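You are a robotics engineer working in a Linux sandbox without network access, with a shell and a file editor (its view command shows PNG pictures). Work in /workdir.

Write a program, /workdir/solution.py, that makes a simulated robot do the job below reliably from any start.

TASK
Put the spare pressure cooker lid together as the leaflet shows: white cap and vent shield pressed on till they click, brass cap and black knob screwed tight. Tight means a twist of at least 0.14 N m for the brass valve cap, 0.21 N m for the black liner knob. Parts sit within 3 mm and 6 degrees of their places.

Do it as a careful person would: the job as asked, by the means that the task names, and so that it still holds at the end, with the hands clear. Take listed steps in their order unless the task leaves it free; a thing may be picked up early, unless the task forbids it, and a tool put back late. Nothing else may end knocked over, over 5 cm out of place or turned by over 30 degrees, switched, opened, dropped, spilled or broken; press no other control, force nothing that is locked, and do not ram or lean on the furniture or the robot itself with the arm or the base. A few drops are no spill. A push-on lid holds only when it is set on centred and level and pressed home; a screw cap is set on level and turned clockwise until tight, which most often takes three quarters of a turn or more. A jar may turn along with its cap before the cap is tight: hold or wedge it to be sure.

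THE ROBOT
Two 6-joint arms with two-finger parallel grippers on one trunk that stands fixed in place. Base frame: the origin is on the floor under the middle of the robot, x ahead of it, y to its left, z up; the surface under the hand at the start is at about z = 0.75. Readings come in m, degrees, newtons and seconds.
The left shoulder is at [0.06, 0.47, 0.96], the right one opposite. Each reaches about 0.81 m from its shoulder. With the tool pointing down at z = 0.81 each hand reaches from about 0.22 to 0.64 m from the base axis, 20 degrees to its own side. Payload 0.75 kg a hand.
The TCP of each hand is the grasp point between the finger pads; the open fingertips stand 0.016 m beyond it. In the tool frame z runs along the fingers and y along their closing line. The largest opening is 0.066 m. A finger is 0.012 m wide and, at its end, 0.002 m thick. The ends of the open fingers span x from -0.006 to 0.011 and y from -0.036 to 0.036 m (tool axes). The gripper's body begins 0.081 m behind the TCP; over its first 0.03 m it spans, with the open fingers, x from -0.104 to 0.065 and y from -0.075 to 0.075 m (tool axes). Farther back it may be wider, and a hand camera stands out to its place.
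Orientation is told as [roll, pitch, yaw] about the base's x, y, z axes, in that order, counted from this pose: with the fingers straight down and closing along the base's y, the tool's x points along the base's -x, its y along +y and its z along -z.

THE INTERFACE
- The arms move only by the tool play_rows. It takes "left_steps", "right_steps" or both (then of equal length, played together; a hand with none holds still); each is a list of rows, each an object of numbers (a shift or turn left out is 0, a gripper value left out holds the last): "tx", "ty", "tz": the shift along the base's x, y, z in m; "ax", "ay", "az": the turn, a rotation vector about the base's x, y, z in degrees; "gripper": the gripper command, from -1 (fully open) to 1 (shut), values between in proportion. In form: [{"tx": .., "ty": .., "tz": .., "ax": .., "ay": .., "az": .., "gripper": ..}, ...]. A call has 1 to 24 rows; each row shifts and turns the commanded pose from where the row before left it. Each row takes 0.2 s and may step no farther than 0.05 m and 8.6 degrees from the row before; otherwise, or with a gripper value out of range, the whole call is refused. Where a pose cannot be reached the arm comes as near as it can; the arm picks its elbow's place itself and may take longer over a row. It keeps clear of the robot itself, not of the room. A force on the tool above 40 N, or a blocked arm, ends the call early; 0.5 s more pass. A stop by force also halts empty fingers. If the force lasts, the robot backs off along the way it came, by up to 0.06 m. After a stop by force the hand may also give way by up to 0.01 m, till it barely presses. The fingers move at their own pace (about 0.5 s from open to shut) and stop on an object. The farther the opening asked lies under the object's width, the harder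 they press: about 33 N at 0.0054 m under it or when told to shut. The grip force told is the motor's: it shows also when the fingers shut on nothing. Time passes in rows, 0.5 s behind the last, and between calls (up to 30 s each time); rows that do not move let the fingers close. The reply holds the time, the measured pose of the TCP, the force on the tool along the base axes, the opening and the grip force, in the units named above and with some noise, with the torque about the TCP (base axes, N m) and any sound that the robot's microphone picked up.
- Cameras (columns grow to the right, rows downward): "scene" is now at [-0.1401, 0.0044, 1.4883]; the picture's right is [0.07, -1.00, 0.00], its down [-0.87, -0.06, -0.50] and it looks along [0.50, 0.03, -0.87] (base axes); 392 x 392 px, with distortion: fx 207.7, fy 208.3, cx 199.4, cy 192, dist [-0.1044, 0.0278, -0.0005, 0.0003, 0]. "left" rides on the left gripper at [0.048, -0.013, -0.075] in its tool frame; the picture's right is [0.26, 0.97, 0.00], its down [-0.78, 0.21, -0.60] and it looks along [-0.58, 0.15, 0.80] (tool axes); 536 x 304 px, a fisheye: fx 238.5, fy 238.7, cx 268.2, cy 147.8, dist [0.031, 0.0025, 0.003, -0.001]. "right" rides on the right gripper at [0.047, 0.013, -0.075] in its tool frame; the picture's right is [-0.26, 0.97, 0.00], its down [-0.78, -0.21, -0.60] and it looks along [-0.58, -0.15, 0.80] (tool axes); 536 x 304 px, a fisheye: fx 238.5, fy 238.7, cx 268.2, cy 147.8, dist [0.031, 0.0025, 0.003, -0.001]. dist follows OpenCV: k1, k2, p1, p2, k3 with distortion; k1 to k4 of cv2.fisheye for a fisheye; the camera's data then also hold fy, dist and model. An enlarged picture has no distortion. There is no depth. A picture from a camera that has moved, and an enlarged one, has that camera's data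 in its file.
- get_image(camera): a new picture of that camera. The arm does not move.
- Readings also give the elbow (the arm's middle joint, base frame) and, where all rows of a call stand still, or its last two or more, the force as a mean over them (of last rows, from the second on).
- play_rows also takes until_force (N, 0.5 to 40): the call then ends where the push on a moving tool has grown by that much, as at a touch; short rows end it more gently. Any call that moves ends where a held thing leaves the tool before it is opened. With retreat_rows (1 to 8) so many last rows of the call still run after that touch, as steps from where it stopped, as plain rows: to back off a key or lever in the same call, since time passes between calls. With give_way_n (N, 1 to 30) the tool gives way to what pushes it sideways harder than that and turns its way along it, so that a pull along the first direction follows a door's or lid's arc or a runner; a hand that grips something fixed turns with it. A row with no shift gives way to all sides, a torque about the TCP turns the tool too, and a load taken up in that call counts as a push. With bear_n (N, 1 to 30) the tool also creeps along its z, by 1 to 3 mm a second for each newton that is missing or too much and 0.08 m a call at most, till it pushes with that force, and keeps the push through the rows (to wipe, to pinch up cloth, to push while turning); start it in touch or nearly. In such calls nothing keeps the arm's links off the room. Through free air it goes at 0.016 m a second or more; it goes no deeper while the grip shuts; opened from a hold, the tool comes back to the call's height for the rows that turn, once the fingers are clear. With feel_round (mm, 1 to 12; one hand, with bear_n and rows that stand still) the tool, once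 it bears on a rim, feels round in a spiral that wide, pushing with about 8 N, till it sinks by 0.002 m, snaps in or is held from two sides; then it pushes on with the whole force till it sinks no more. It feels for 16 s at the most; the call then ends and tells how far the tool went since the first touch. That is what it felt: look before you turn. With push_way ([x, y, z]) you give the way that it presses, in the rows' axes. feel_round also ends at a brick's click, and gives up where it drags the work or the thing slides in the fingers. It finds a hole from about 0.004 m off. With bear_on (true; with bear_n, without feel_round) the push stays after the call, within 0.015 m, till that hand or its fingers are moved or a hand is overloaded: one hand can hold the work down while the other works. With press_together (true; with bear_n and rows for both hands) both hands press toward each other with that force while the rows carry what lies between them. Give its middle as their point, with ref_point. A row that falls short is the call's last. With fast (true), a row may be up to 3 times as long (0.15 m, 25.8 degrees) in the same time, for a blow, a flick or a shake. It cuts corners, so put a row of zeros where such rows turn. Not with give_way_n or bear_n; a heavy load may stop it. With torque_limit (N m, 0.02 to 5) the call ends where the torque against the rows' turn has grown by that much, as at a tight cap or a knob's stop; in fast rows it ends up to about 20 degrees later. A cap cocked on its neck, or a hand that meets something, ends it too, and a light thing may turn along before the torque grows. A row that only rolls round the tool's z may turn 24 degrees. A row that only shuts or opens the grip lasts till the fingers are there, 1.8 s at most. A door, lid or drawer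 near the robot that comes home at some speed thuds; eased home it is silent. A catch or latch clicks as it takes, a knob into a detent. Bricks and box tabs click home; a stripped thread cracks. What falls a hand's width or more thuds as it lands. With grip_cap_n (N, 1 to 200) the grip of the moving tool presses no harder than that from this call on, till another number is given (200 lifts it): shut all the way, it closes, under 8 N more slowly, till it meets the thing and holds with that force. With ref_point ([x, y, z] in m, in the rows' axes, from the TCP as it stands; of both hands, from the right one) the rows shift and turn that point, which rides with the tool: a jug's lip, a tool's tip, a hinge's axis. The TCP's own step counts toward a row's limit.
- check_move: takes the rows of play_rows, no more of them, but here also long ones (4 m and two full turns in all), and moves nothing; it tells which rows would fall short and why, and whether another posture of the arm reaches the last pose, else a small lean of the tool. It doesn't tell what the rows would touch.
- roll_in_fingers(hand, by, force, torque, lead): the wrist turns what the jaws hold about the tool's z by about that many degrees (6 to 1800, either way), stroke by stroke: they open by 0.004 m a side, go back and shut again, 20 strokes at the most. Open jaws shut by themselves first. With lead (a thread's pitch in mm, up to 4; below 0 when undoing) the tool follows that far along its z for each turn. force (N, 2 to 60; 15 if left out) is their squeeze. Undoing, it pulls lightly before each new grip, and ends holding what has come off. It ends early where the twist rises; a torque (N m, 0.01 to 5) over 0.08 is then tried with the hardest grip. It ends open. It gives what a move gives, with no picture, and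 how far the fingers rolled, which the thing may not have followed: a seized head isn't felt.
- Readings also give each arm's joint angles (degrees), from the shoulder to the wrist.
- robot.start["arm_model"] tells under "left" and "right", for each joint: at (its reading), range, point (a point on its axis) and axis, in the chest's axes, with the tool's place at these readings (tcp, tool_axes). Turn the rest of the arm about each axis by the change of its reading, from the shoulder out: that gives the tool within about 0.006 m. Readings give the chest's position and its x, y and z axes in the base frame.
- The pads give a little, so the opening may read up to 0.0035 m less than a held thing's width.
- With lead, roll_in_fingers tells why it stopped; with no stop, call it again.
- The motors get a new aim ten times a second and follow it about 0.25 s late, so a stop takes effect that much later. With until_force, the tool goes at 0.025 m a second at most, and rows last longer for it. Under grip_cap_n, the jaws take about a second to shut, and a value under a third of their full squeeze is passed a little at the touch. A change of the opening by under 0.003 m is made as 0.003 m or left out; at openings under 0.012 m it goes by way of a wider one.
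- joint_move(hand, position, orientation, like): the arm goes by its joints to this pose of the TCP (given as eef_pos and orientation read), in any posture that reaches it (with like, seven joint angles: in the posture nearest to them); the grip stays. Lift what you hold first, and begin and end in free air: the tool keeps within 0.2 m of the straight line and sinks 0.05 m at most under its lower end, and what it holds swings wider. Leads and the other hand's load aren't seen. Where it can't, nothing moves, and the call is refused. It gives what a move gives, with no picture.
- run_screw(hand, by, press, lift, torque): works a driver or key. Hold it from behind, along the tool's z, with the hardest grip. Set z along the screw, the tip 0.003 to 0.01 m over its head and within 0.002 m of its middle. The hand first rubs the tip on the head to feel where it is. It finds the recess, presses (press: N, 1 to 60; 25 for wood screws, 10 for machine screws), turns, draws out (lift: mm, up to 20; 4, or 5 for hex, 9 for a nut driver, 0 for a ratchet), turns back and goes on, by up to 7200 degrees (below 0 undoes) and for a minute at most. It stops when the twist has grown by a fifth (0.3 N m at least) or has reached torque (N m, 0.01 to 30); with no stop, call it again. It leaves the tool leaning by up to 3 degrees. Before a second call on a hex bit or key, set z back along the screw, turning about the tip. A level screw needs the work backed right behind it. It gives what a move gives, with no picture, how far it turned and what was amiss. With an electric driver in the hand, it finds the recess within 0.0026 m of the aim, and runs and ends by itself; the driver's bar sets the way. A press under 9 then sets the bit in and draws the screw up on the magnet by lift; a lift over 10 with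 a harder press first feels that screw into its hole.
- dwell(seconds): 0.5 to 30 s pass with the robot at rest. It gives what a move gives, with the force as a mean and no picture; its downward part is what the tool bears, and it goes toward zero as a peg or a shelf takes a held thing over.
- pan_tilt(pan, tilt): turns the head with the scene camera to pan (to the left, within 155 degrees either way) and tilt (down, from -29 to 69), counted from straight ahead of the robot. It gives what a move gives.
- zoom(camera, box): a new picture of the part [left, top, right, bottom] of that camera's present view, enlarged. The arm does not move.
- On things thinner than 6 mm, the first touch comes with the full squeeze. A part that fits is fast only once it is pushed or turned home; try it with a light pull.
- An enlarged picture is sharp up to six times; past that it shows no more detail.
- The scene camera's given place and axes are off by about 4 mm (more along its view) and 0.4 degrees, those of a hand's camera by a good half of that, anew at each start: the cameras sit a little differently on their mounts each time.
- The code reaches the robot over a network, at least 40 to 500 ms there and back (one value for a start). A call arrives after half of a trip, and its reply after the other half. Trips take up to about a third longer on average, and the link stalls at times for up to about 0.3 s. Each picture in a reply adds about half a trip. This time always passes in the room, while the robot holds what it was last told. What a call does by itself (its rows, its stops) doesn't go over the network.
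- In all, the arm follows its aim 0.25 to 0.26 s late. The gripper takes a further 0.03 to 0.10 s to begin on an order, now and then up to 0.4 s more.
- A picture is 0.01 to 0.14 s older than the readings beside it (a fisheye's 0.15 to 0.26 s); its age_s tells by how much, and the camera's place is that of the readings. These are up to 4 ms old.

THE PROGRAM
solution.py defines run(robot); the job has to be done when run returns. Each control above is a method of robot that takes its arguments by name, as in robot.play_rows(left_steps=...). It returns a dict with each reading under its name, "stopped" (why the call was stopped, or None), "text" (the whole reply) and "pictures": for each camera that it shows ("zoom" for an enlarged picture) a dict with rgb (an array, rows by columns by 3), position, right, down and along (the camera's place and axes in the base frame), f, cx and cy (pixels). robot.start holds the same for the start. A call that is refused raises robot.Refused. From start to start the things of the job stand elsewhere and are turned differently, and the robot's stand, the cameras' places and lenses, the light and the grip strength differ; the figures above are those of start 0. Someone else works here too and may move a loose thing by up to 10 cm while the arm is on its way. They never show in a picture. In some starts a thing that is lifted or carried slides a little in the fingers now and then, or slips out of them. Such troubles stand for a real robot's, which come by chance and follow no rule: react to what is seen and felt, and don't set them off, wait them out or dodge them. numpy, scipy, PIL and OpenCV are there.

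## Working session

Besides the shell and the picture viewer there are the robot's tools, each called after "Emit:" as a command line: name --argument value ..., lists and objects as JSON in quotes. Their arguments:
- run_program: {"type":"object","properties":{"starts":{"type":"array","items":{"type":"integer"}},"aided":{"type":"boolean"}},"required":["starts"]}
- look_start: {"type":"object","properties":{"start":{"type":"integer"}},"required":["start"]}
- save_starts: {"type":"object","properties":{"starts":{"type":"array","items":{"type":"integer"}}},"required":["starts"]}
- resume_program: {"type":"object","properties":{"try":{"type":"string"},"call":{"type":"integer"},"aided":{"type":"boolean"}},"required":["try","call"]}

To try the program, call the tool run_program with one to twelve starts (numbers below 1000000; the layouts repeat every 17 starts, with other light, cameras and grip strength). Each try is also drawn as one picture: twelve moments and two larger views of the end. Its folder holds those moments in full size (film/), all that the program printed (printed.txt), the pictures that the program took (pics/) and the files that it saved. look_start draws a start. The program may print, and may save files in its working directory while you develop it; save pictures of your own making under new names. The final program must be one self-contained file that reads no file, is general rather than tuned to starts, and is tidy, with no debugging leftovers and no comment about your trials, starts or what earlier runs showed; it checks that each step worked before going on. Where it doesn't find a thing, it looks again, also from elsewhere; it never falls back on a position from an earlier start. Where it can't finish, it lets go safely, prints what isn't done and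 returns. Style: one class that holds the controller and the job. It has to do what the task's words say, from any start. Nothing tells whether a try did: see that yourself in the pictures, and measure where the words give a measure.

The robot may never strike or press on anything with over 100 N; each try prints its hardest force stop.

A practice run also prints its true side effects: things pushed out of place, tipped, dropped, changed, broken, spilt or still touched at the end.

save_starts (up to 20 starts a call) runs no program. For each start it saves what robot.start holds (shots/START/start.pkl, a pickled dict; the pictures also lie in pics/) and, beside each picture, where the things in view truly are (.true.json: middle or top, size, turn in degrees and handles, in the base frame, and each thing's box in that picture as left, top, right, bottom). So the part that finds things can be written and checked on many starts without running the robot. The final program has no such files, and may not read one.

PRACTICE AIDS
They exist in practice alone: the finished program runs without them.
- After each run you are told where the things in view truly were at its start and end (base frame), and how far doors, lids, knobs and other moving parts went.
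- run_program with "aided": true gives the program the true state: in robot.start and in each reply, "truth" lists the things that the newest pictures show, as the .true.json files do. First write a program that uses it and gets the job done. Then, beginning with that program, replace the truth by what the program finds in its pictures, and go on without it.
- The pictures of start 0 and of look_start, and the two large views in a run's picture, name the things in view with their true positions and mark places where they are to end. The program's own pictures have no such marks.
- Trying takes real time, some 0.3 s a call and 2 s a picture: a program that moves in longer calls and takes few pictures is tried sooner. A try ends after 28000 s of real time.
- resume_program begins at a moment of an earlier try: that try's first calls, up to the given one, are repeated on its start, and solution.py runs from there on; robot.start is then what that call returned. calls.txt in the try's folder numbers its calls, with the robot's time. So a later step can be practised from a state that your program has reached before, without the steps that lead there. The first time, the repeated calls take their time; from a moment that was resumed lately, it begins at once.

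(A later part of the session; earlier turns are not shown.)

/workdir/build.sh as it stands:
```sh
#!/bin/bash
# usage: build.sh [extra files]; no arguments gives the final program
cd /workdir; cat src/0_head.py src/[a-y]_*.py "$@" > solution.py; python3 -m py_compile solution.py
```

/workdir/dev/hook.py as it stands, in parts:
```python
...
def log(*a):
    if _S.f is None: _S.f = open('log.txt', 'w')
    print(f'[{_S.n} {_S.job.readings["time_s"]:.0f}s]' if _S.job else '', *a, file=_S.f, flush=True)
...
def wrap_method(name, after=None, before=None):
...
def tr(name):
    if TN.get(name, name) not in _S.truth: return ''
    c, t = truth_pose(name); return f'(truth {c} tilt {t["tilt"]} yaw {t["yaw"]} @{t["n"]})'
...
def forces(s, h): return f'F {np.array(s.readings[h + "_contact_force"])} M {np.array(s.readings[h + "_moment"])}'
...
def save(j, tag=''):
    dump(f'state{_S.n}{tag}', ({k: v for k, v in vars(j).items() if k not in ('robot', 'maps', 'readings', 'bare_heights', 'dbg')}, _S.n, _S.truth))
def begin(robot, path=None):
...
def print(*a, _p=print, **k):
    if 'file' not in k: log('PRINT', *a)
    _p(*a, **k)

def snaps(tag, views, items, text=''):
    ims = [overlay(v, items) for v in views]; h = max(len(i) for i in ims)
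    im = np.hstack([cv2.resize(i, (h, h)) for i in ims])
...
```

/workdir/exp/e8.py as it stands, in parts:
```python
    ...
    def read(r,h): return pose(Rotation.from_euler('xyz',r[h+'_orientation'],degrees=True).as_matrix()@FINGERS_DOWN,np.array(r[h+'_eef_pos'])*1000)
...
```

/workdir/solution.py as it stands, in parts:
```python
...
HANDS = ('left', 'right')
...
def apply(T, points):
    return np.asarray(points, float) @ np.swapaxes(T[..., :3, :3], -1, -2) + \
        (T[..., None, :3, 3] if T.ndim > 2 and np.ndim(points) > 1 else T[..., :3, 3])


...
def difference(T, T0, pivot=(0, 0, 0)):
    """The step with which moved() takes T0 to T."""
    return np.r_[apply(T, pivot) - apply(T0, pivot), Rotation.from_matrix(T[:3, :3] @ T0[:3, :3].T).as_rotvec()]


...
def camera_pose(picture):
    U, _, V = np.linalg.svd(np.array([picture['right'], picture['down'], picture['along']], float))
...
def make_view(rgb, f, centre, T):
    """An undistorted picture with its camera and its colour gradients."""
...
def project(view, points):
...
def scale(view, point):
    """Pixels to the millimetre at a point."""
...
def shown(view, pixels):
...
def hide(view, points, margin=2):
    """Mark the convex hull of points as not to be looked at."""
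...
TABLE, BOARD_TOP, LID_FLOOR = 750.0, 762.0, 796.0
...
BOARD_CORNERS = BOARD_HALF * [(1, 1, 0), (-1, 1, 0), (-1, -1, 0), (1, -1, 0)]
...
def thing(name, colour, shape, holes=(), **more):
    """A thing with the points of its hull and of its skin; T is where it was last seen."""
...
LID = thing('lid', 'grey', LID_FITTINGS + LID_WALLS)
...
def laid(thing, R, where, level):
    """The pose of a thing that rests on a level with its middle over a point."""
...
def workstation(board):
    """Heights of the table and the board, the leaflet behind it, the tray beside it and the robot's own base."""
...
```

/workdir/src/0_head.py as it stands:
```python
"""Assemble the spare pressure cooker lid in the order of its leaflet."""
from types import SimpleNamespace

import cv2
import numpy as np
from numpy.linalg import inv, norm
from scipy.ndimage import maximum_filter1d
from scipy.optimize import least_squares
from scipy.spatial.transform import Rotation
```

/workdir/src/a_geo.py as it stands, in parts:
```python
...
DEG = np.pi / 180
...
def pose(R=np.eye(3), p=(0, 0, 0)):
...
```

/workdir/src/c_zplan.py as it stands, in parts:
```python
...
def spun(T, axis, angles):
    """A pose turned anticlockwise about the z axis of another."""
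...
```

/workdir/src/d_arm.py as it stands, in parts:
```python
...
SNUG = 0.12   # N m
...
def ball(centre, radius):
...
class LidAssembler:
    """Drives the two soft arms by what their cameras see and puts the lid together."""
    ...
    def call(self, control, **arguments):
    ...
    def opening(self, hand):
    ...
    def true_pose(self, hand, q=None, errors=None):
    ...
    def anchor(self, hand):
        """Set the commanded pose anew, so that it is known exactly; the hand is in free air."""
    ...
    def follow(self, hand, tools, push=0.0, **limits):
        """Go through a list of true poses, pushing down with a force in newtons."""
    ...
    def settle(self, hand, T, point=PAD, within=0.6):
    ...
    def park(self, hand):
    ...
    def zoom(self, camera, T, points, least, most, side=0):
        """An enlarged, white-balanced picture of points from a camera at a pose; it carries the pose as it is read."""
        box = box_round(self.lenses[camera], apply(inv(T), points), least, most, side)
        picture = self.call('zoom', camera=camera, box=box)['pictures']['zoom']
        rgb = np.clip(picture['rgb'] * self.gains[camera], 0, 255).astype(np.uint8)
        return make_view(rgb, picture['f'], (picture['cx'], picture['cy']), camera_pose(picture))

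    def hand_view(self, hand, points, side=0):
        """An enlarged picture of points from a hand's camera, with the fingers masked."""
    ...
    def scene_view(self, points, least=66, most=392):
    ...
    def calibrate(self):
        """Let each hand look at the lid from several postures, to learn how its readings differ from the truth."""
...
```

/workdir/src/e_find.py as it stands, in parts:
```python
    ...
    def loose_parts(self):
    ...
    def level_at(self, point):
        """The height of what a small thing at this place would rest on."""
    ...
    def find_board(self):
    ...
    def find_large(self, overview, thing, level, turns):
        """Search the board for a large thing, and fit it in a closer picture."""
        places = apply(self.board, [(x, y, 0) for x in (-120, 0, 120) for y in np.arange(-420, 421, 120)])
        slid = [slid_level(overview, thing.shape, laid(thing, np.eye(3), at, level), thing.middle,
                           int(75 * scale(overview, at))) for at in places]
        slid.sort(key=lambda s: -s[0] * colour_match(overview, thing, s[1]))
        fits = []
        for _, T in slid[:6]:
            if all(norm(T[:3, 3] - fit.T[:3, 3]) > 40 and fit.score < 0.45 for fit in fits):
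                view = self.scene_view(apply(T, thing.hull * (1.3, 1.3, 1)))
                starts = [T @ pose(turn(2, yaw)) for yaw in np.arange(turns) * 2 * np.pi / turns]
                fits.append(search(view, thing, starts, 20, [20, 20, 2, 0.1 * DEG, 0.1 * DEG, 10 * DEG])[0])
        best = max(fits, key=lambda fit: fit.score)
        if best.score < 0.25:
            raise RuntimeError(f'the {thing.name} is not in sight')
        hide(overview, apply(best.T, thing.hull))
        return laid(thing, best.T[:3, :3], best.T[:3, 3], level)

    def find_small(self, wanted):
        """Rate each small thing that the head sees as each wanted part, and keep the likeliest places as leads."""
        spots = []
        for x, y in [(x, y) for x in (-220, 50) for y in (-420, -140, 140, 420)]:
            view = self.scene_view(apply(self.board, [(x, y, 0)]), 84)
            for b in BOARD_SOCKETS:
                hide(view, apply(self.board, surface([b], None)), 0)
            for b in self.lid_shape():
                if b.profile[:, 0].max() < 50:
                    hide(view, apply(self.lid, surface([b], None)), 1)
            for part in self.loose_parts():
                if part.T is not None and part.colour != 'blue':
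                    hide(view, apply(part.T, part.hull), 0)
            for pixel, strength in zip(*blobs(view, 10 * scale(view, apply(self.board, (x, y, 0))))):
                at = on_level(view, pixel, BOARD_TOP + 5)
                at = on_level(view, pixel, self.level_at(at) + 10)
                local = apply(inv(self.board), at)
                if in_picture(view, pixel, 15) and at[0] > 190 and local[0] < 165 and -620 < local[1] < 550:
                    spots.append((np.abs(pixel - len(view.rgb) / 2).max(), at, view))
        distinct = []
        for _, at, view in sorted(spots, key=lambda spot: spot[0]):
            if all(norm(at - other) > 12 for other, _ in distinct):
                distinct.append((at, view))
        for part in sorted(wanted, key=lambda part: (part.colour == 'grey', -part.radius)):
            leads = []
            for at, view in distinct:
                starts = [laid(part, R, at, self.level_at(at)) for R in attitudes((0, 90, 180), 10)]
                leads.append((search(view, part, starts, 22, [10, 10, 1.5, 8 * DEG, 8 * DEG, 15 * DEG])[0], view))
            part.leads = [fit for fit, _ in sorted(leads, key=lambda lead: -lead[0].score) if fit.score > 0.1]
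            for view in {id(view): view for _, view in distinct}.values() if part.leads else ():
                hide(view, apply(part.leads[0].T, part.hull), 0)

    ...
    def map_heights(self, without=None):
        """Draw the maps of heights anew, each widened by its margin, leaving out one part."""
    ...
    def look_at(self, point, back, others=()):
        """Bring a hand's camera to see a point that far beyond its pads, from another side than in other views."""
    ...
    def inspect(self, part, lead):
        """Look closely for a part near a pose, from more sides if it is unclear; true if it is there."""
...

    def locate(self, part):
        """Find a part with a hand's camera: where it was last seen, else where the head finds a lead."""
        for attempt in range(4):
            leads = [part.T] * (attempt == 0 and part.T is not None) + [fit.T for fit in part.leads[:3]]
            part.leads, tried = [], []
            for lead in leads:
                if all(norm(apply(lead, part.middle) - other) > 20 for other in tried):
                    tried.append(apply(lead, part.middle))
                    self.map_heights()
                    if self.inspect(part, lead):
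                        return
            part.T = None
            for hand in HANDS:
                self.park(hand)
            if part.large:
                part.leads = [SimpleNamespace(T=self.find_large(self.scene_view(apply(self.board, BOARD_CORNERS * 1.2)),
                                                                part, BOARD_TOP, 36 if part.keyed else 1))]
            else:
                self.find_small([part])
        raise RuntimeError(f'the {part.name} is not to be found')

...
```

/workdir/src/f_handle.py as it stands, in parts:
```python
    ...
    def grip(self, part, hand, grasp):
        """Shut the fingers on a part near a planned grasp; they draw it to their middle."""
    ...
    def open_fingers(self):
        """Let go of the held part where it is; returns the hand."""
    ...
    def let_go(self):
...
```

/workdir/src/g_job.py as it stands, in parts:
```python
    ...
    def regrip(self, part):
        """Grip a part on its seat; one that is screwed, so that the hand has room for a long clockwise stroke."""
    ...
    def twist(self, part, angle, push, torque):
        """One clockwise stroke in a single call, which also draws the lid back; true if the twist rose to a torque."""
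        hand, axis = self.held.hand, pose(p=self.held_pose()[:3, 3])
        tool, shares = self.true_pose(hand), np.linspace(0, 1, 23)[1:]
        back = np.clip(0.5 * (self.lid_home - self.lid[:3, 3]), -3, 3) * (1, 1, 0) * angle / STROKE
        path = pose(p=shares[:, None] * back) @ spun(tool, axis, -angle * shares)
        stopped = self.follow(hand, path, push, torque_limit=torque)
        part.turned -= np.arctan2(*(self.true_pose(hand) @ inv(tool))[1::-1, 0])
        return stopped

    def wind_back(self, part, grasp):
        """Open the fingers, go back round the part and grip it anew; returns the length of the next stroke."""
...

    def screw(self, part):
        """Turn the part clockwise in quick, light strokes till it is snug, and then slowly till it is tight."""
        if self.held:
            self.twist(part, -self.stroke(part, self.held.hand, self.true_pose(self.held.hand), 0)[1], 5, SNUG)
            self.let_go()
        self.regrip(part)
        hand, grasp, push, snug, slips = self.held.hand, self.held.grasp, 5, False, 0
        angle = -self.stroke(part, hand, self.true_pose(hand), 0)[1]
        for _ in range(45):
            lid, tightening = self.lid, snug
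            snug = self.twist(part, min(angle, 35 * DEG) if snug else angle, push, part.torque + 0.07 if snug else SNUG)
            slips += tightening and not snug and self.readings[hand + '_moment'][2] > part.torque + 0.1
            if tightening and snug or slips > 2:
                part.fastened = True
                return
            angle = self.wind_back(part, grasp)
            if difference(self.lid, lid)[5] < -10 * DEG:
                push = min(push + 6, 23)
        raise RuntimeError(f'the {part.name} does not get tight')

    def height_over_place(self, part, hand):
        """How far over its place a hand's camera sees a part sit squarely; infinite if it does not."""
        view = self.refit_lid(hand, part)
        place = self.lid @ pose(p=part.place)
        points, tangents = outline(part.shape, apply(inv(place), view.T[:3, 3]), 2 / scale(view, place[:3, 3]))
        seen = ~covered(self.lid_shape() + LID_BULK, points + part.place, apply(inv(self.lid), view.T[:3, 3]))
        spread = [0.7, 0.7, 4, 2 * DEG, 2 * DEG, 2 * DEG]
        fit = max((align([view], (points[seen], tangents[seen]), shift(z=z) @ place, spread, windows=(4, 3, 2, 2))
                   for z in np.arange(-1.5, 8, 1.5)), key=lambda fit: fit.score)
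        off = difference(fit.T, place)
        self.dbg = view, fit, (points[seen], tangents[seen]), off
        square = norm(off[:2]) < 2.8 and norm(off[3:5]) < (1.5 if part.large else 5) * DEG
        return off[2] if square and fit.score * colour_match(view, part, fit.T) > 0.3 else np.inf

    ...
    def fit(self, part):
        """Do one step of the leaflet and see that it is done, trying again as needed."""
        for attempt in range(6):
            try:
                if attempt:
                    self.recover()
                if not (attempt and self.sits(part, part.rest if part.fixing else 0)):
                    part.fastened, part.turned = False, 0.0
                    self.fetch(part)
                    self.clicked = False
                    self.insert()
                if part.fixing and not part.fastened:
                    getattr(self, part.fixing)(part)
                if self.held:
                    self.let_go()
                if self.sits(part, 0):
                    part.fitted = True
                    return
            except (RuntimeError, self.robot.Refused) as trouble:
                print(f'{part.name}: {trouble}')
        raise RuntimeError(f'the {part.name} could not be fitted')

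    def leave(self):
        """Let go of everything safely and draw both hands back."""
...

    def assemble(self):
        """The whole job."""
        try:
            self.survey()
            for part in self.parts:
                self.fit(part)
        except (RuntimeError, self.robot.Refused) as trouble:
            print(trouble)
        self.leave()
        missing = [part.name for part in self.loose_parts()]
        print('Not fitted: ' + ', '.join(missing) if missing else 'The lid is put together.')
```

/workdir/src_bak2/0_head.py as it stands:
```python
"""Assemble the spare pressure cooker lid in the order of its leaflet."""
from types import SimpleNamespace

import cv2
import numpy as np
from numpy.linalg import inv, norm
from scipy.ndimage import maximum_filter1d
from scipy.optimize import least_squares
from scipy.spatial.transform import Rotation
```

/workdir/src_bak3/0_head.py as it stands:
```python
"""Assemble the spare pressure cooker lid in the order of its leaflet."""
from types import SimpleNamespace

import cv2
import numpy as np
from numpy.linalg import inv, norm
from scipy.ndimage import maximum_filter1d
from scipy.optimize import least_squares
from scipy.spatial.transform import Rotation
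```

```bash
cd /workdir/runs/029_start51; grep -v "settle\|fingers\|lower to 0.0" log.txt | sed 's/tilt 0 //g; s/(truth/(/g' | cut -c1-230 | tail -75
```

```text
[620 1125s]  loose 0.65 [0.64 0.29 0.61 0.2  0.   0.  ]
[622 1127s]  loose 0.66 [-0.36  0.02  0.14  0.02  0.01 -0.  ]
[625 1137s] TWIST 105 False push 5 limit 0.12 total 106 F [-11.9   6.2   4. ] M [-0.17 -0.14  0.09] q [-36.  57.  42. -25.  68.  63.] ( [523.  37. 842.] yaw -39.0 @625) ( [523.  37. 797.] yaw -94.0 @625)
[630 1145s]  lidfit 0.50 [ 0.31  0.67 -0.32  0.35 -0.04  0.23]
[633 1154s] TWIST 100 False push 5 limit 0.12 total 206 F [-11.6   6.4   5.2] M [-0.16  0.11  0.15] q [-36.  56.  43. -24.  67.  63.] ( [523.  38. 841.] yaw -139.0 @633) ( [523.  38. 797.] yaw -94.0 @633)
[638 1162s]  lidfit 0.51 [-0.19  0.81  0.41 -0.   -0.01  0.41]
[642 1176s] TWIST 100 False push 5 limit 0.12 total 306 F [-10.9   6.2   5.6] M [ 0.03 -0.08  0.1 ] q [-36.  56.  43. -25.  67.  64.] ( [523.  38. 841.] yaw 121.0 @642) ( [523.  38. 797.] yaw -94.0 @642)
[647 1184s]  lidfit 0.53 [-0.32  0.57 -0.09  0.01 -0.01  0.23]
[651 1196s] TWIST 100 False push 5 limit 0.12 total 407 F [-14.    8.9   6.7] M [-0.11 -0.15  0.07] q [-36.  57.  42. -25.  68.  64.] ( [523.  39. 841.] yaw 20.0 @651) ( [523.  39. 797.] yaw -94.0 @651)
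[656 1203s]  lidfit 0.53 [-0.15  0.22  0.16 -0.07 -0.    0.09]
[660 1214s] TWIST 102 False push 5 limit 0.12 total 509 F [-11.3   6.9   6. ] M [-0.25  0.12  0.17] q [-36.  56.  44. -25.  67.  64.] ( [523.  39. 840.] yaw -82.0 @660) ( [523.  39. 797.] yaw -93.0 @660)
[665 1222s]  lidfit 0.52 [-0.31  0.6  -0.48  0.03 -0.03  0.22]
[668 1231s] TWIST 102 False push 5 limit 0.12 total 612 F [-12.3   7.    5.5] M [-0.05 -0.13  0.14] q [-36.  56.  43. -24.  68.  65.] ( [522.  40. 840.] yaw 175.0 @668) ( [522.  40. 797.] yaw -93.0 @668)
[673 1239s]  lidfit 0.55 [-0.27  1.71  0.3  -0.06  0.02  0.9 ]
[676 1249s] TWIST 102 False push 5 limit 0.12 total 715 F [-11.7   6.8   5.5] M [-0.09  0.    0.16] q [-36.  56.  43. -24.  68.  66.] ( [521.  41. 839.] yaw 70.0 @676) ( [521.  41. 797.] yaw -93.0 @676)
[681 1257s]  lidfit 0.53 [-0.63  0.21 -0.27 -0.07 -0.    0.17]
[685 1270s] TWIST 102 False push 5 limit 0.12 total 817 F [-13.5   9.    5.7] M [-0.08  0.04  0.12] q [-36.  56.  44. -25.  68.  66.] ( [521.  41. 839.] yaw -32.0 @685) ( [521.  41. 797.] yaw -93.0 @685)
[690 1278s]  lidfit 0.53 [-0.53  0.45  0.25 -0.05  0.01  0.03]
[695 1291s] TWIST 105 False push 5 limit 0.12 total 922 F [-14.    8.3   7.2] M [-0.07 -0.01  0.14] q [-36.  56.  44. -25.  67.  66.] ( [521.  41. 839.] yaw -138.0 @695) ( [521.  41. 797.] yaw -93.0 @695)
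[700 1299s]  lidfit 0.53 [-0.07 -0.25  0.08 -0.01 -0.1  -0.24]
[705 1312s] TWIST 105 False push 5 limit 0.12 total 1027 F [-14.2   8.2   6.9] M [-0.04  0.03  0.14] q [-36.  57.  43. -25.  68.  66.] ( [521.  41. 838.] yaw 117.0 @705) ( [521.  41. 797.] yaw -93.0 @705)
[710 1320s]  lidfit 0.54 [-0.3   0.05 -0.04  0.01 -0.01 -0.11]
[713 1329s] TWIST 107 False push 5 limit 0.12 total 1135 F [-13.1   7.6   7.7] M [-0.03  0.11  0.13] q [-36.  57.  43. -25.  68.  66.] ( [520.  41. 838.] yaw 8.0 @713) ( [520.  41. 797.] yaw -93.0 @713)
[718 1337s]  lidfit 0.54 [-0.38  0.47 -0.29  0.03  0.04 -0.23]
[721 1347s] TWIST 107 False push 5 limit 0.12 total 1243 F [-12.4   6.8   5.4] M [ 0.02 -0.13  0.1 ] q [-36.  57.  43. -25.  69.  67.] ( [519.  41. 838.] yaw -101.0 @721) ( [519.  41. 797.] yaw -94.0 @721)
[726 1355s]  lidfit 0.57 [-1.1  -0.28  0.22  0.01  0.03 -0.53]
[729 1365s] TWIST 107 False push 5 limit 0.12 total 1350 F [-15.9  11.5   8.2] M [-0.16 -0.04  0.13] q [-36.  57.  43. -25.  69.  68.] ( [519.  41. 837.] yaw 152.0 @729) ( [519.  41. 797.] yaw -94.0 @729)
[734 1373s]  lidfit 0.55 [-0.15  0.09  0.16 -0.03 -0.04 -0.15]
[738 1385s] TWIST 107 False push 5 limit 0.12 total 1458 F [-16.1  10.1   7.6] M [ 0.06 -0.06  0.1 ] q [-36.  58.  41. -25.  70.  68.] ( [519.  41. 837.] yaw 44.0 @738) ( [519.  41. 797.] yaw -94.0 @738)
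[743 1393s]  lidfit 0.55 [-0.17  0.07  0.01  0.02  0.03  0.01]
[747 1403s] TWIST 110 False push 5 limit 0.12 total 1569 F [-15.9   9.7   7.8] M [-0.09 -0.19  0.1 ] q [-35.  58.  41. -26.  71.  69.] ( [518.  41. 836.] yaw -67.0 @747) ( [518.  41. 797.] yaw -94.0 @747)
[752 1412s]  lidfit 0.56 [-0.69 -0.1  -0.45 -0.02 -0.01 -0.25]
[757 1425s] TWIST 110 False push 5 limit 0.12 total 1680 F [-17.9  13.    8.7] M [-0.25 -0.11  0.12] q [-35.  58.  41. -25.  72.  70.] ( [516.  42. 836.] yaw -179.0 @757) ( [516.  42. 797.] yaw -95.0 @757)
[762 1433s]  lidfit 0.58 [-2.01  1.48  0.12  0.02 -0.   -0.4 ]
[765 1442s] TWIST 112 False push 5 limit 0.12 total 1794 F [-18.4  12.1   8.8] M [-0.15 -0.16  0.07] q [-35.  59.  40. -25.  72.  71.] ( [516.  42. 836.] yaw 65.0 @765) ( [516.  42. 797.] yaw -95.0 @765)
[770 1451s]  lidfit 0.54 [-0.53 -0.11  0.11 -0.05  0.02 -0.16]
[773 1461s] TWIST 115 False push 5 limit 0.12 total 1909 F [-18.   12.4   9.1] M [-0.16 -0.03  0.12] q [-35.  59.  39. -25.  74.  72.] ( [515.  42. 835.] yaw -52.0 @773) ( [515.  42. 797.] yaw -95.0 @773)
[778 1469s]  lidfit 0.54 [-0.52 -0.16  0.2   0.02  0.01 -0.27]
[781 1479s] TWIST 115 False push 5 limit 0.12 total 2025 F [-19.2  13.1   8.9] M [-0.26 -0.1   0.1 ] q [-35.  60.  38. -25.  74.  73.] ( [515.  43. 835.] yaw -169.0 @781) ( [515.  43. 797.] yaw -96.0 @781)
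[786 1487s]  lidfit 0.56 [-0.24  0.78  0.25 -0.04 -0.02 -0.02]
[789 1496s] TWIST 117 False push 5 limit 0.12 total 2143 F [-14.7   8.8   7.5] M [-0.15 -0.11  0.15] q [-35.  60.  36. -25.  76.  73.] ( [514.  43. 834.] yaw 72.0 @789) ( [514.  43. 797.] yaw -96.0 @789)
[794 1504s]  lidfit 0.54 [-0.74 -0.53 -0.07  0.19 -0.03 -1.07]
[797 1510s] STOPPED play_rows stopped in row 4 (left hand): the torque grew by the amount asked; the commanded pose is now the measured one
[797 1510s] TEXT play_rows stopped in row 4 (left hand): the torque grew by the amount asked; the commanded pose is now the measured one
[797 1510s] TWIST 117 True push 5 limit 0.12 total 2158 F [-6.2  8.7  1.2] M [-0.39 -0.02 -0.27] q [-50.  49.  59.  25.  54. -60.] ( [513.  44. 834.] yaw 58.0 @797) ( [513.  44. 797.] yaw -96.0 @797)
[802 1516s]  lidfit 0.54 [-1.63  0.81  0.36 -0.07 -0.13  0.8 ]
[806 1528s] TWIST 35 False push 5 limit 0.28 total 2191 F [ 5.7 -7.3 -0.1] M [ 0.14 -0.06  0.27] q [-48.  45.  66.  21.  45. -46.] ( [512.  44. 834.] yaw 48.0 @806) ( [512.  44. 797.] yaw -96.0 @806)
[811 1534s]  lidfit 0.56 [-0.41  0.11 -0.36 -0.    0.16 -0.22]
[816 1542s] STOPPED play_rows stopped in row 3 (left hand): the torque grew by the amount asked; the commanded pose is now the measured one
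[816 1542s] TEXT play_rows stopped in row 3 (left hand): the torque grew by the amount asked; the commanded pose is now the measured one
[816 1542s] TWIST 117 True push 5 limit 0.12 total 2193 F [-9.9 12.3 -2.3] M [-0.49 -0.1  -0.26] q [-52.  55.  48.  30.  67. -78.] ( [510.  44. 834.] yaw 50.0 @816) ( [510.  44. 798.] yaw -93.0 @816)
[821 1547s]  lidfit 0.54 [-1.98  0.32  0.24  0.03 -0.16  2.97]
[824 1560s] TWIST 35 False push 5 limit 0.28 total 2226 F [ 5.4 -8.4  4.2] M [0.23 0.07 0.4 ] q [-48.  45.  67.  22.  45. -48.] ( [510.  45. 834.] yaw 50.0 @824) ( [510.  45. 797.] yaw -93.0 @824)
[829 1566s]  lidfit 0.54 [-0.63  0.59 -0.25 -0.03  0.23 -0.15]
[832 1570s] STOPPED play_rows stopped in row 3 (left hand): the torque grew by the amount asked; the commanded pose is now the measured one
[832 1570s] TEXT play_rows stopped in row 3 (left hand): the torque grew by the amount asked; the commanded pose is now the measured one
[832 1570s] TWIST 117 True push 5 limit 0.12 total 2228 F [-9.5 12.5 -1.6] M [-0.43 -0.06 -0.43] q [-52.  55.  47.  30.  68. -78.] ( [509.  45. 834.] yaw 51.0 @832) ( [509.  45. 797.] yaw -92.0 @832)
[837 1576s]  lidfit 0.55 [-0.41  0.68  0.2   0.02 -0.19  1.7 ]
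[841 1590s] TWIST 35 False push 5 limit 0.28 total 2260 F [ 6.9 -7.2  2.7] M [0.09 0.05 0.31] q [-48.  45.  68.  22.  45. -47.] ( [509.  45. 834.] yaw 50.0 @841) ( [509.  45. 797.] yaw -91.0 @841)
[846 1596s]  lidfit 0.54 [-0.58  0.34  0.06  0.01  0.12 -0.1 ]
[849 1601s] STOPPED play_rows stopped in row 3 (left hand): the torque grew by the amount asked; the commanded pose is now the measured one
[849 1601s] TEXT play_rows stopped in row 3 (left hand): the torque grew by the amount asked; the commanded pose is now the measured one
[849 1601s] TWIST 117 True push 5 limit 0.12 total 2263 F [-9.  12.2 -2. ] M [-0.41 -0.07 -0.42] q [-52.  53.  50.  29.  66. -77.] ( [508.  46. 834.] yaw 51.0 @849) ( [508.  46. 797.] yaw -90.0 @849)
[854 1606s]  lidfit 0.54 [-0.21 -0.19  0.15  0.04 -0.16  1.72]
[857 1618s] TWIST 35 False push 5 limit 0.28 total 2296 F [ 5.  -6.8  4.7] M [0.14 0.07 0.34] q [-49.  45.  68.  22.  45. -49.] ( [508.  46. 834.] yaw 51.0 @857) ( [508.  46. 797.] yaw -90.0 @857)
[862 1624s]  lidfit 0.53 [-0.53  0.2  -0.57 -0.1   0.2  -0.22]
[865 1628s] STOPPED play_rows stopped in row 3 (left hand): the torque grew by the amount asked; the commanded pose is now the measured one
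[865 1628s] TEXT play_rows stopped in row 3 (left hand): the torque grew by the amount asked; the commanded pose is now the measured one
[865 1628s] TWIST 117 True push 5 limit 0.12 total 2297 F [-9.7 13.1 -1.6] M [-0.5  -0.05 -0.38] q [-52.  55.  47.  30.  69. -80.] ( [507.  46. 834.] yaw 52.0 @865) ( [507.  46. 797.] yaw -88.0 @865)
[870 1633s]  lidfit 0.55 [-1.32  0.1   0.62  0.04 -0.16  1.32]
[873 1647s] TWIST 35 False push 5 limit 0.28 total 2330 F [-2.9  0.   8.5] M [0.58 0.04 0.47] q [-49.  44.  69.  22.  45. -49.] ( [506.  46. 834.] yaw 50.0 @873) ( [506.  46. 797.] yaw -89.0 @873)
[877 1652s]  lidfit 0.50 [-0.63 -0.46 -0.17 -0.16  0.27 -0.28]
[877 1652s] SITS black knob -1.0 score 0.70 col 1.00 [ 0.9 -0.7 -1.   0.1 -0.   0.1] ( [506.  46. 834.] yaw 50.0 @877) ( [506.  46. 797.] yaw -89.0 @877)
[877 1652s] FITTED black knob real 891
[877 1652s] RECOVER
```

```bash
cd /workdir && ls runs/029_start51/*.pkl && cat > exp/e19.py <<'E'
def run(robot):
    j=begin(robot,'/workdir/runs/029_start51/state877.pkl')
    p=j.parts[7]; p.fitted=False
    def stroke(tag, angle, rows, push, limit, steps=1):
        hand=j.held.hand if j.held else H
        axis=pose(p=p.T[:3,3]); tool=j.true_pose(hand); out=[]
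        for k in range(steps):
            shares=(k+np.linspace(0,1,rows+1)[1:])/steps
            path=spun(tool,axis,-angle*DEG*shares)
            lim={'torque_limit':limit} if limit else {}
            st=j.follow(hand,path,push+1e-6,**lim)
            out.append(j.readings[hand+'_moment'][2])
        log('EXP',tag,f'angle {angle} rows {rows} push {push} limit {limit} stopped {st}','Mz',out,forces(j,hand),'grip',j.readings[hand+'_grip_force'],j.opening(hand))
    try:
        j.regrip(p); H=j.held.hand; grasp=j.held.grasp
        log('grasp',grasp.round(2))
        # free running reference
        j.open_fingers(); start=j.true_pose(H)
        stroke('free',48,2,0,0,8)
        j.follow(H, spun(j.true_pose(H),pose(p=p.T[:3,3]),np.linspace(0,48*DEG,8))); j.settle(H,start,within=1.0)
        j.grip(p,H,grasp); j.held.seated=True
        stroke('slip',48,2,0,0,8); j.wind_back(p,grasp); log(tr(p.name),tr('spare cooker lid'))
        stroke('slip',48,2,5,0,8); j.wind_back(p,grasp); log(tr(p.name),tr('spare cooker lid'))
        for limit,angle,rows,push in [(.2,35,22,3),(.24,35,22,3),(.28,35,22,3),(.28,100,20,3),(.36,100,20,3),(.45,100,20,3),(.55,100,14,3)]:
            stroke('lim',angle,rows,push,limit); j.wind_back(p,grasp); log(tr(p.name),tr('spare cooker lid'))
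        j.let_go()
    except Exception: log(traceback.format_exc())
E
./build.sh dev/hook.py exp/e19.py
```

```text
runs/029_start51/state877.pkl
```

Emit:
resume_program --try "029_start51" --call 877 --aided true

```text
start 51: the program ran to its end; ended at 1823 s after 115 calls; force stops 0; side effects: none; picture: runs/030_start51/film.png
truly, at the start (base frame, m): red float middle [0.37, 0.121, 0.762], turned -53.0 degrees; safety valve plunger middle [0.347, -0.219, 0.763], turned -154.0 degrees; blue sealing ring middle [0.603, 0.408, 0.772], turned 79.0 degrees; aluminum liner plate middle [0.648, -0.308, 0.771], turned -8.0 degrees; white float cap middle [0.395, 0.038, 0.769], turned 148.0 degrees; brass valve cap middle [0.456, -0.164, 0.776], turned 66.0 degrees; vent shield middle [0.347, -0.237, 0.762], turned 35.0 degrees; black liner knob middle [0.366, -0.382, 0.76], turned -46.0 degrees; spare cooker lid middle [0.538, 0.03, 0.797], turned -90.0 degrees; green prep board middle [0.563, 0.03, 0.762], turned -90.0 degrees
truly, at the end (base frame, m): red float middle [0.524, 0.007, 0.811], turned -80.0 degrees; blue sealing ring middle [0.495, 0.054, 0.808], turned 10.0 degrees; aluminum liner plate middle [0.495, 0.054, 0.815], turned -91.0 degrees; white float cap middle [0.524, 0.007, 0.823], turned 166.0 degrees; brass valve cap middle [0.443, 0.055, 0.817], turned 17.0 degrees; vent shield middle [0.528, 0.097, 0.811], turned -67.0 degrees; black liner knob middle [0.495, 0.054, 0.834], turned 44.0 degrees; spare cooker lid middle [0.495, 0.054, 0.797], turned -91.0 degrees; green prep board middle [0.563, 0.03, 0.762], turned -90.0 degrees; cooker lid leaflet middle [0.838, 0.03, 0.883], turned -90.0 degrees
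```

```bash
cd /workdir/runs/030_start51; grep -v "settle\|fingers\|lower to 0.0\|TEXT" log.txt | sed 's/tilt 0 //g; s/(truth/(/g' | cut -c1-230 | tail -75
```

```text
[881 1658s]  loose 0.67 [ 0.83  0.42 -0.61  0.1  -0.12  0.01]
[883 1661s]  loose 0.69 [-0.5  -0.06 -0.02 -0.01  0.01  0.  ]
[887 1667s] grasp [[-0.89 -0.22  0.41 -3.03]
 [-0.2   0.98  0.09 -0.67]
 [-0.42  0.   -0.91 22.31]
 [ 0.    0.    0.    1.  ]]
[896 1678s] EXP free angle 48 rows 2 push 0 limit 0 stopped False Mz [0.09, -0.03, 0.07, 0.11, 0.06, 0.04, 0.04, 0.05] F [ 12.9 -11.   -3.7] M [0.11 0.16 0.05] grip 0.1 47.800000000000004
[907 1694s] EXP slip angle 48 rows 2 push 0 limit 0 stopped False Mz [0.49, 0.53, 0.51, 0.54, 0.44, 0.32, 0.39, 0.6] F [  8.7 -11.5  -2.7] M [0.34 0.01 0.6 ] grip 32.3 30.5
[912 1700s]  lidfit 0.56 [-0.71  2.07 -0.12  0.14 -0.26 -1.23]
[914 1704s] ( [505.  47. 834.] yaw 48.0 @914) ( [505.  47. 797.] yaw -90.0 @914)
[922 1714s] EXP slip angle 48 rows 2 push 5 limit 0 stopped False Mz [0.44, 0.25, 0.49, 0.45, 0.45, 0.35, 0.28, 0.41] F [ 8.  -9.   3.2] M [0.27 0.08 0.41] grip 30.5 30.5
[927 1720s]  lidfit 0.53 [-0.37  0.05 -0.5  -0.12 -0.01 -0.54]
[929 1724s] ( [505.  47. 834.] yaw 47.0 @929) ( [505.  47. 797.] yaw -90.0 @929)
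[930 1726s] STOPPED play_rows stopped in row 4 (left hand): the torque grew by the amount asked; the commanded pose is now the measured one
[930 1726s] EXP lim angle 35 rows 22 push 3 limit 0.2 stopped True Mz [-0.18] F [-6.5  8.1 -1.7] M [-0.26 -0.23 -0.18] grip 31.7 31.0
[935 1731s]  lidfit 0.52 [-2.09  1.27  0.45  0.11  0.19  0.28]
[938 1736s] ( [503.  49. 834.] yaw 47.0 @938) ( [503.  49. 797.] yaw -90.0 @938)
[939 1737s] STOPPED play_rows stopped in row 3 (left hand): the torque grew by the amount asked; the commanded pose is now the measured one
[939 1737s] EXP lim angle 35 rows 22 push 3 limit 0.24 stopped True Mz [-0.18] F [-7.   9.9 -3.8] M [-0.38 -0.3  -0.18] grip 32.6 31.0
[944 1742s]  lidfit 0.53 [-1.24  1.24 -0.09  0.03 -0.03  0.4 ]
[947 1748s] ( [502.  50. 834.] yaw 47.0 @947) ( [502.  50. 797.] yaw -90.0 @947)
[948 1753s] STOPPED play_rows stopped in row 13 (left hand): the torque grew by the amount asked; the commanded pose is now the measured one
[948 1753s] EXP lim angle 35 rows 22 push 3 limit 0.28 stopped True Mz [-0.24] F [-6.6  9.9 -3.3] M [-0.44 -0.14 -0.24] grip 31.0 30.700000000000003
[953 1759s]  lidfit 0.52 [-1.56  1.33  0.12  0.01  0.07  0.7 ]
[956 1764s] ( [500.  51. 834.] yaw 48.0 @956) ( [500.  51. 797.] yaw -89.0 @956)
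[957 1765s] STOPPED play_rows stopped in row 3 (left hand): the torque grew by the amount asked; the commanded pose is now the measured one
[957 1765s] EXP lim angle 100 rows 20 push 3 limit 0.28 stopped True Mz [-0.36] F [-7.2 10.5 -2.7] M [-0.4  -0.13 -0.36] grip 32.7 30.700000000000003
[962 1770s]  lidfit 0.54 [-0.12  0.61  0.27  0.02 -0.07  0.89]
[965 1776s] ( [500.  52. 834.] yaw 48.0 @965) ( [500.  52. 797.] yaw -88.0 @965)
[966 1778s] STOPPED play_rows stopped in row 4 (left hand): the torque grew by the amount asked; the commanded pose is now the measured one
[966 1778s] EXP lim angle 100 rows 20 push 3 limit 0.36 stopped True Mz [-0.27] F [-7.6  9.8 -2.9] M [-0.48 -0.12 -0.27] grip 31.6 30.5
[971 1784s]  lidfit 0.54 [-0.74  0.05 -0.28  0.01 -0.11  1.04]
[973 1787s] ( [499.  52. 834.] yaw 49.0 @973) ( [499.  52. 797.] yaw -87.0 @973)
[974 1790s] STOPPED play_rows stopped in row 5 (left hand): the torque grew by the amount asked; the commanded pose is now the measured one
[974 1790s] EXP lim angle 100 rows 20 push 3 limit 0.45 stopped True Mz [-0.24] F [-5.2  7.4 -2.9] M [-0.53 -0.12 -0.24] grip 32.0 30.700000000000003
[979 1795s]  lidfit 0.54 [-2.21  0.35  0.33 -0.13  0.09 -0.16]
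[981 1799s] ( [497.  52. 834.] yaw 49.0 @981) ( [497.  52. 797.] yaw -87.0 @981)
[982 1804s] EXP lim angle 100 rows 14 push 3 limit 0.55 stopped False Mz [0.39] F [-10.    6.7   2.8] M [-0.02 -0.19  0.39] grip 31.8 31.0
[987 1812s]  lidfit 0.55 [-1.59  1.68 -0.36  0.01 -0.06 -3.59]
[989 1818s] ( [495.  54. 834.] yaw 44.0 @989) ( [495.  54. 797.] yaw -91.0 @989)
```

```bash
cd /workdir && python3 - <<'E'
p='src/g_job.py'; s=open(p).read()
a=s.index("    def screw"); b=s.index("    def height_over_place")
s=s[:a]+'''    def screw(self, part):
        """Turn the part clockwise in quick, light strokes till it is snug, then in slow ones till it is twice felt tight."""
        if self.held:
            self.twist(part, -self.stroke(part, self.held.hand, self.true_pose(self.held.hand), 0)[1], 5, SNUG)
            self.let_go()
        self.regrip(part)
        hand, grasp, push, snug, felt_tight = self.held.hand, self.held.grasp, 4, False, 0
        angle = -self.stroke(part, hand, self.true_pose(hand), 0)[1]
        for _ in range(45):
            if snug:
                stopped = self.twist(part, min(angle, 35 * DEG), push, 2 * part.torque)
                snug = stopped or self.readings[hand + '_moment'][2] > part.torque + 0.1
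                felt_tight += snug
            else:
                snug = self.twist(part, angle, push, SNUG)
            if felt_tight == 2:
                part.fastened = True
                return
            lid, angle = self.lid, self.wind_back(part, grasp)
            if difference(self.lid, lid)[5] < -10 * DEG:   # the lid turned along, so it is held down harder
                push = min(push + 5, 19)
        raise RuntimeError(f'the {part.name} does not get tight')

'''+s[b:]
s=s.replace("path = pose(p=shares[:, None] * back) @","path = pose(p=np.minimum(3 * shares, 1)[:, None] * back) @")
s=s.replace("except (RuntimeError, self.robot.Refused) as trouble:","except Exception as trouble:")
s=s.replace("""        try:
            self.survey()
            for part in self.parts:""","""        try:
            self.survey()
            for part in self.parts:""")
open(p,'w').write(s)

p='src/d_arm.py'; s=open(p).read()
s=s.replace("""        return make_view(rgb, picture['f'], (picture['cx'], picture['cy']), camera_pose(picture))
""","""        view = make_view(rgb, picture['f'], (picture['cx'], picture['cy']), camera_pose(picture))
        view.subject = points.mean(0)
        return view
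""")
open(p,'w').write(s)

p='src/e_find.py'; s=open(p).read()
s=s.replace('''    def find_small(self, wanted):
        """Rate each small thing that the head sees as each wanted part, and keep the likeliest places as leads."""
        spots = []
        for x, y in [(x, y) for x in (-220, 50) for y in (-420, -140, 140, 420)]:
            view = self.scene_view(apply(self.board, [(x, y, 0)]), 84)
''','''    def head_views(self):
        return [self.scene_view(apply(self.board, [(x, y, 0)]), 84) for x in (-220, 50) for y in (-420, -140, 140, 420)]

    def find_small(self, wanted, views):
        """Rate each small thing in some views as each wanted part, and keep the likeliest places as leads."""
        spots = []
        for view in views:
''')
s=s.replace("10 * scale(view, apply(self.board, (x, y, 0)))","10 * scale(view, view.subject)")
s=s.replace("            for view in {id(view): view for _, view in distinct}.values() if part.leads else ():","            for view in views if part.leads else ():")
a=s.index("    def locate"); 
s=s[:a]+'''    def follow_leads(self, part, leads):
        """Inspect some poses in turn; true if the part is at one of them."""
        part.leads, tried = [], []
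        for lead in leads:
            if all(norm(apply(lead, part.middle) - other) > 20 for other in tried):
                tried.append(apply(lead, part.middle))
                self.map_heights()
                if self.inspect(part, lead):
                    return True
        part.T = None
        return False

    def sweep(self, part, start):
        """Search outward from a point with the hands' cameras; true if the part is found."""
        unseen = apply(self.board, [(x, y, 0) for x in range(-340, 161, 25) for y in range(-600, 551, 25)])
        for _ in range(24):
            at = unseen[norm(unseen - start, axis=1).argmin()]
            unseen = unseen[norm(unseen - at, axis=1) > (90 if part.large else 30)]
            if part.large:
                found = self.follow_leads(part, [laid(part, np.eye(3), at, self.level_at(at))])
            else:
                hand = self.look_at(at, 150)
                if hand:
                    view = self.hand_view(hand, ball(at, 170))
                    unseen = unseen[~shown(view, project(view, unseen))]
                    self.find_small([part], [view])
                found = self.follow_leads(part, [fit.T for fit in part.leads[:2] if fit.score > 0.3])
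            if found or not len(unseen):
                return found
        return False

    def locate(self, part, sweep=True):
        """Find a part with a hand's camera: where it was last seen, where the head finds a lead, or else anywhere."""
        last_seen = self.lid[:3, 3] if part.T is None else part.T[:3, 3]
        if self.follow_leads(part, [part.T] * (part.T is not None) + [fit.T for fit in part.leads[:3]]):
            return True
        for _ in range(2):
            for hand in HANDS:
                self.park(hand)
            if part.large:
                overview = self.scene_view(apply(self.board, BOARD_CORNERS * 1.2))
                part.leads = self.find_large(overview, part, BOARD_TOP, 36 if part.keyed else 1)
            else:
                self.find_small([part], self.head_views())
            if self.follow_leads(part, [fit.T for fit in part.leads[:3]]):
                return True
        if sweep and not self.sweep(part, last_seen):
            raise RuntimeError(f'the {part.name} is not to be found')

    def survey(self, pan, tilt):
        """Find the board, the lid and all parts from a pose of the head, and calibrate the arms on the way."""
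        for hand in HANDS:
            self.anchor(hand)
            self.park(hand)
        self.call('pan_tilt', pan=pan, tilt=tilt)
        self.lenses['scene'], self.scene_fix = self.call('get_image', camera='scene')['pictures']['scene'], np.eye(4)
        overview = self.find_board()
        ring, plate = (part for part in self.parts if part.large)
        ring.leads = self.find_large(overview, ring, BOARD_TOP, 1)
        lids = self.find_large(overview, LID, LID_FLOOR + LID.hull[:, 2].min(), 36)
        plate.leads = self.find_large(overview, plate, BOARD_TOP, 36)
        if not lids:
            raise RuntimeError('the lid is not in sight')
        self.lid = lids[0].T
        for part in self.parts:
            part.T = part.leads[0].T if part.large and part.leads else None
        small = [part for part in self.parts if not part.large]
        self.find_small(small, self.head_views())
        self.bare_heights = workstation(self.board)
        self.map_heights()
        self.calibrate()
        self.board = self.scene_fix @ self.board
        self.bare_heights = workstation(self.board)
        for part in self.parts:
            for fit in part.leads:
                fit.T = self.scene_fix @ fit.T
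            part.T = part.leads[0].T if part.leads else None
        for part in sorted(small, key=lambda part: 0 if part.T is None else part.T[1, 3]):
            self.locate(part, sweep=False)
'''
s=s.replace('''        """Search the board for a large thing, and fit it in a closer picture."""''','''        """Search the board for a large thing and fit it in a closer picture; the list of fits has one or none."""''')
s=s.replace('''        if best.score < 0.25:
            raise RuntimeError(f'the {thing.name} is not in sight')
        hide(overview, apply(best.T, thing.hull))
        return laid(thing, best.T[:3, :3], best.T[:3, 3], level)
''','''        if best.score < 0.25:
            return []
        hide(overview, apply(best.T, thing.hull))
        best.T = laid(thing, best.T[:3, :3], best.T[:3, 3], level)
        return [best]
''')
open(p,'w').write(s)

p='src/g_job.py'; s=open(p).read()
a=s.index("    def assemble")
s=s[:a]+'''    def prepare(self):
        """Survey the work, if need be again with the head turned another way."""
        for pan, tilt in (0, 48), (6, 54), (-6, 44):
            try:
                return self.survey(pan, tilt)
            except Exception as trouble:
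                print(f'survey: {trouble}')
        raise RuntimeError('the work could not be made out')

    def assemble(self):
        """The whole job."""
        try:
            self.prepare()
            for part in self.parts:
                self.fit(part)
        except RuntimeError as trouble:
            print(trouble)
        self.leave()
        missing = [part.name for part in self.loose_parts()]
        print('Not fitted: ' + ', '.join(missing) if missing else 'The lid is put together.')
'''
open(p,'w').write(s)
open('src/z_run.py','w').write('''

def run(robot):
    LidAssembler(robot).assemble()
''')
p='dev/hook.py'; s=open(p).read()
s=s.replace("""    if 'file' not in k: log('PRINT', *a)
""","""    if 'file' not in k:
        log('PRINT', *a)
        import sys
        if sys.exc_info()[0] not in (None, RuntimeError): log(traceback.format_exc())
""")
s+='''wrap_method('grip', lambda s, r, p, h, g: log(' gripped', tr('spare cooker lid')) if p.turned else 0)
wrap_method('survey', lambda s, r, *a: (log('SURVEYED', f'real {time.time() - _S.t0:.0f}'), save(s)))
wrap_method('sweep', lambda s, r, *a: log('SWEPT', r), lambda s, p, st: log('SWEEP', p.name))
wrap_method('open_fingers', lambda s, r: log(' released', *[tr(p.name) for p in s.parts if p is _S.part]) if not _S.part.turned else 0, lambda s: setattr(_S, 'part', s.held.part))
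'''
open(p,'w').write(s)
E
cat > exp/full.py <<'E'
def run(robot):
    begin(robot).assemble()
E
cat > build.sh <<'E'
#!/bin/bash
# usage: build.sh [extra files]; no arguments gives the final program
cd /workdir
if [ $# -eq 0 ]; then cat src/0_head.py src/[a-y]_*.py src/z_run.py | grep -v '^ *self.dbg = ' > solution.py
else cat src/0_head.py src/[a-y]_*.py "$@" > solution.py; fi
python3 -m py_compile solution.py
E
./build.sh dev/hook.py exp/full.py; python3 -m pyflakes solution.py 2>/dev/null | head
```

```text
(no output)
```

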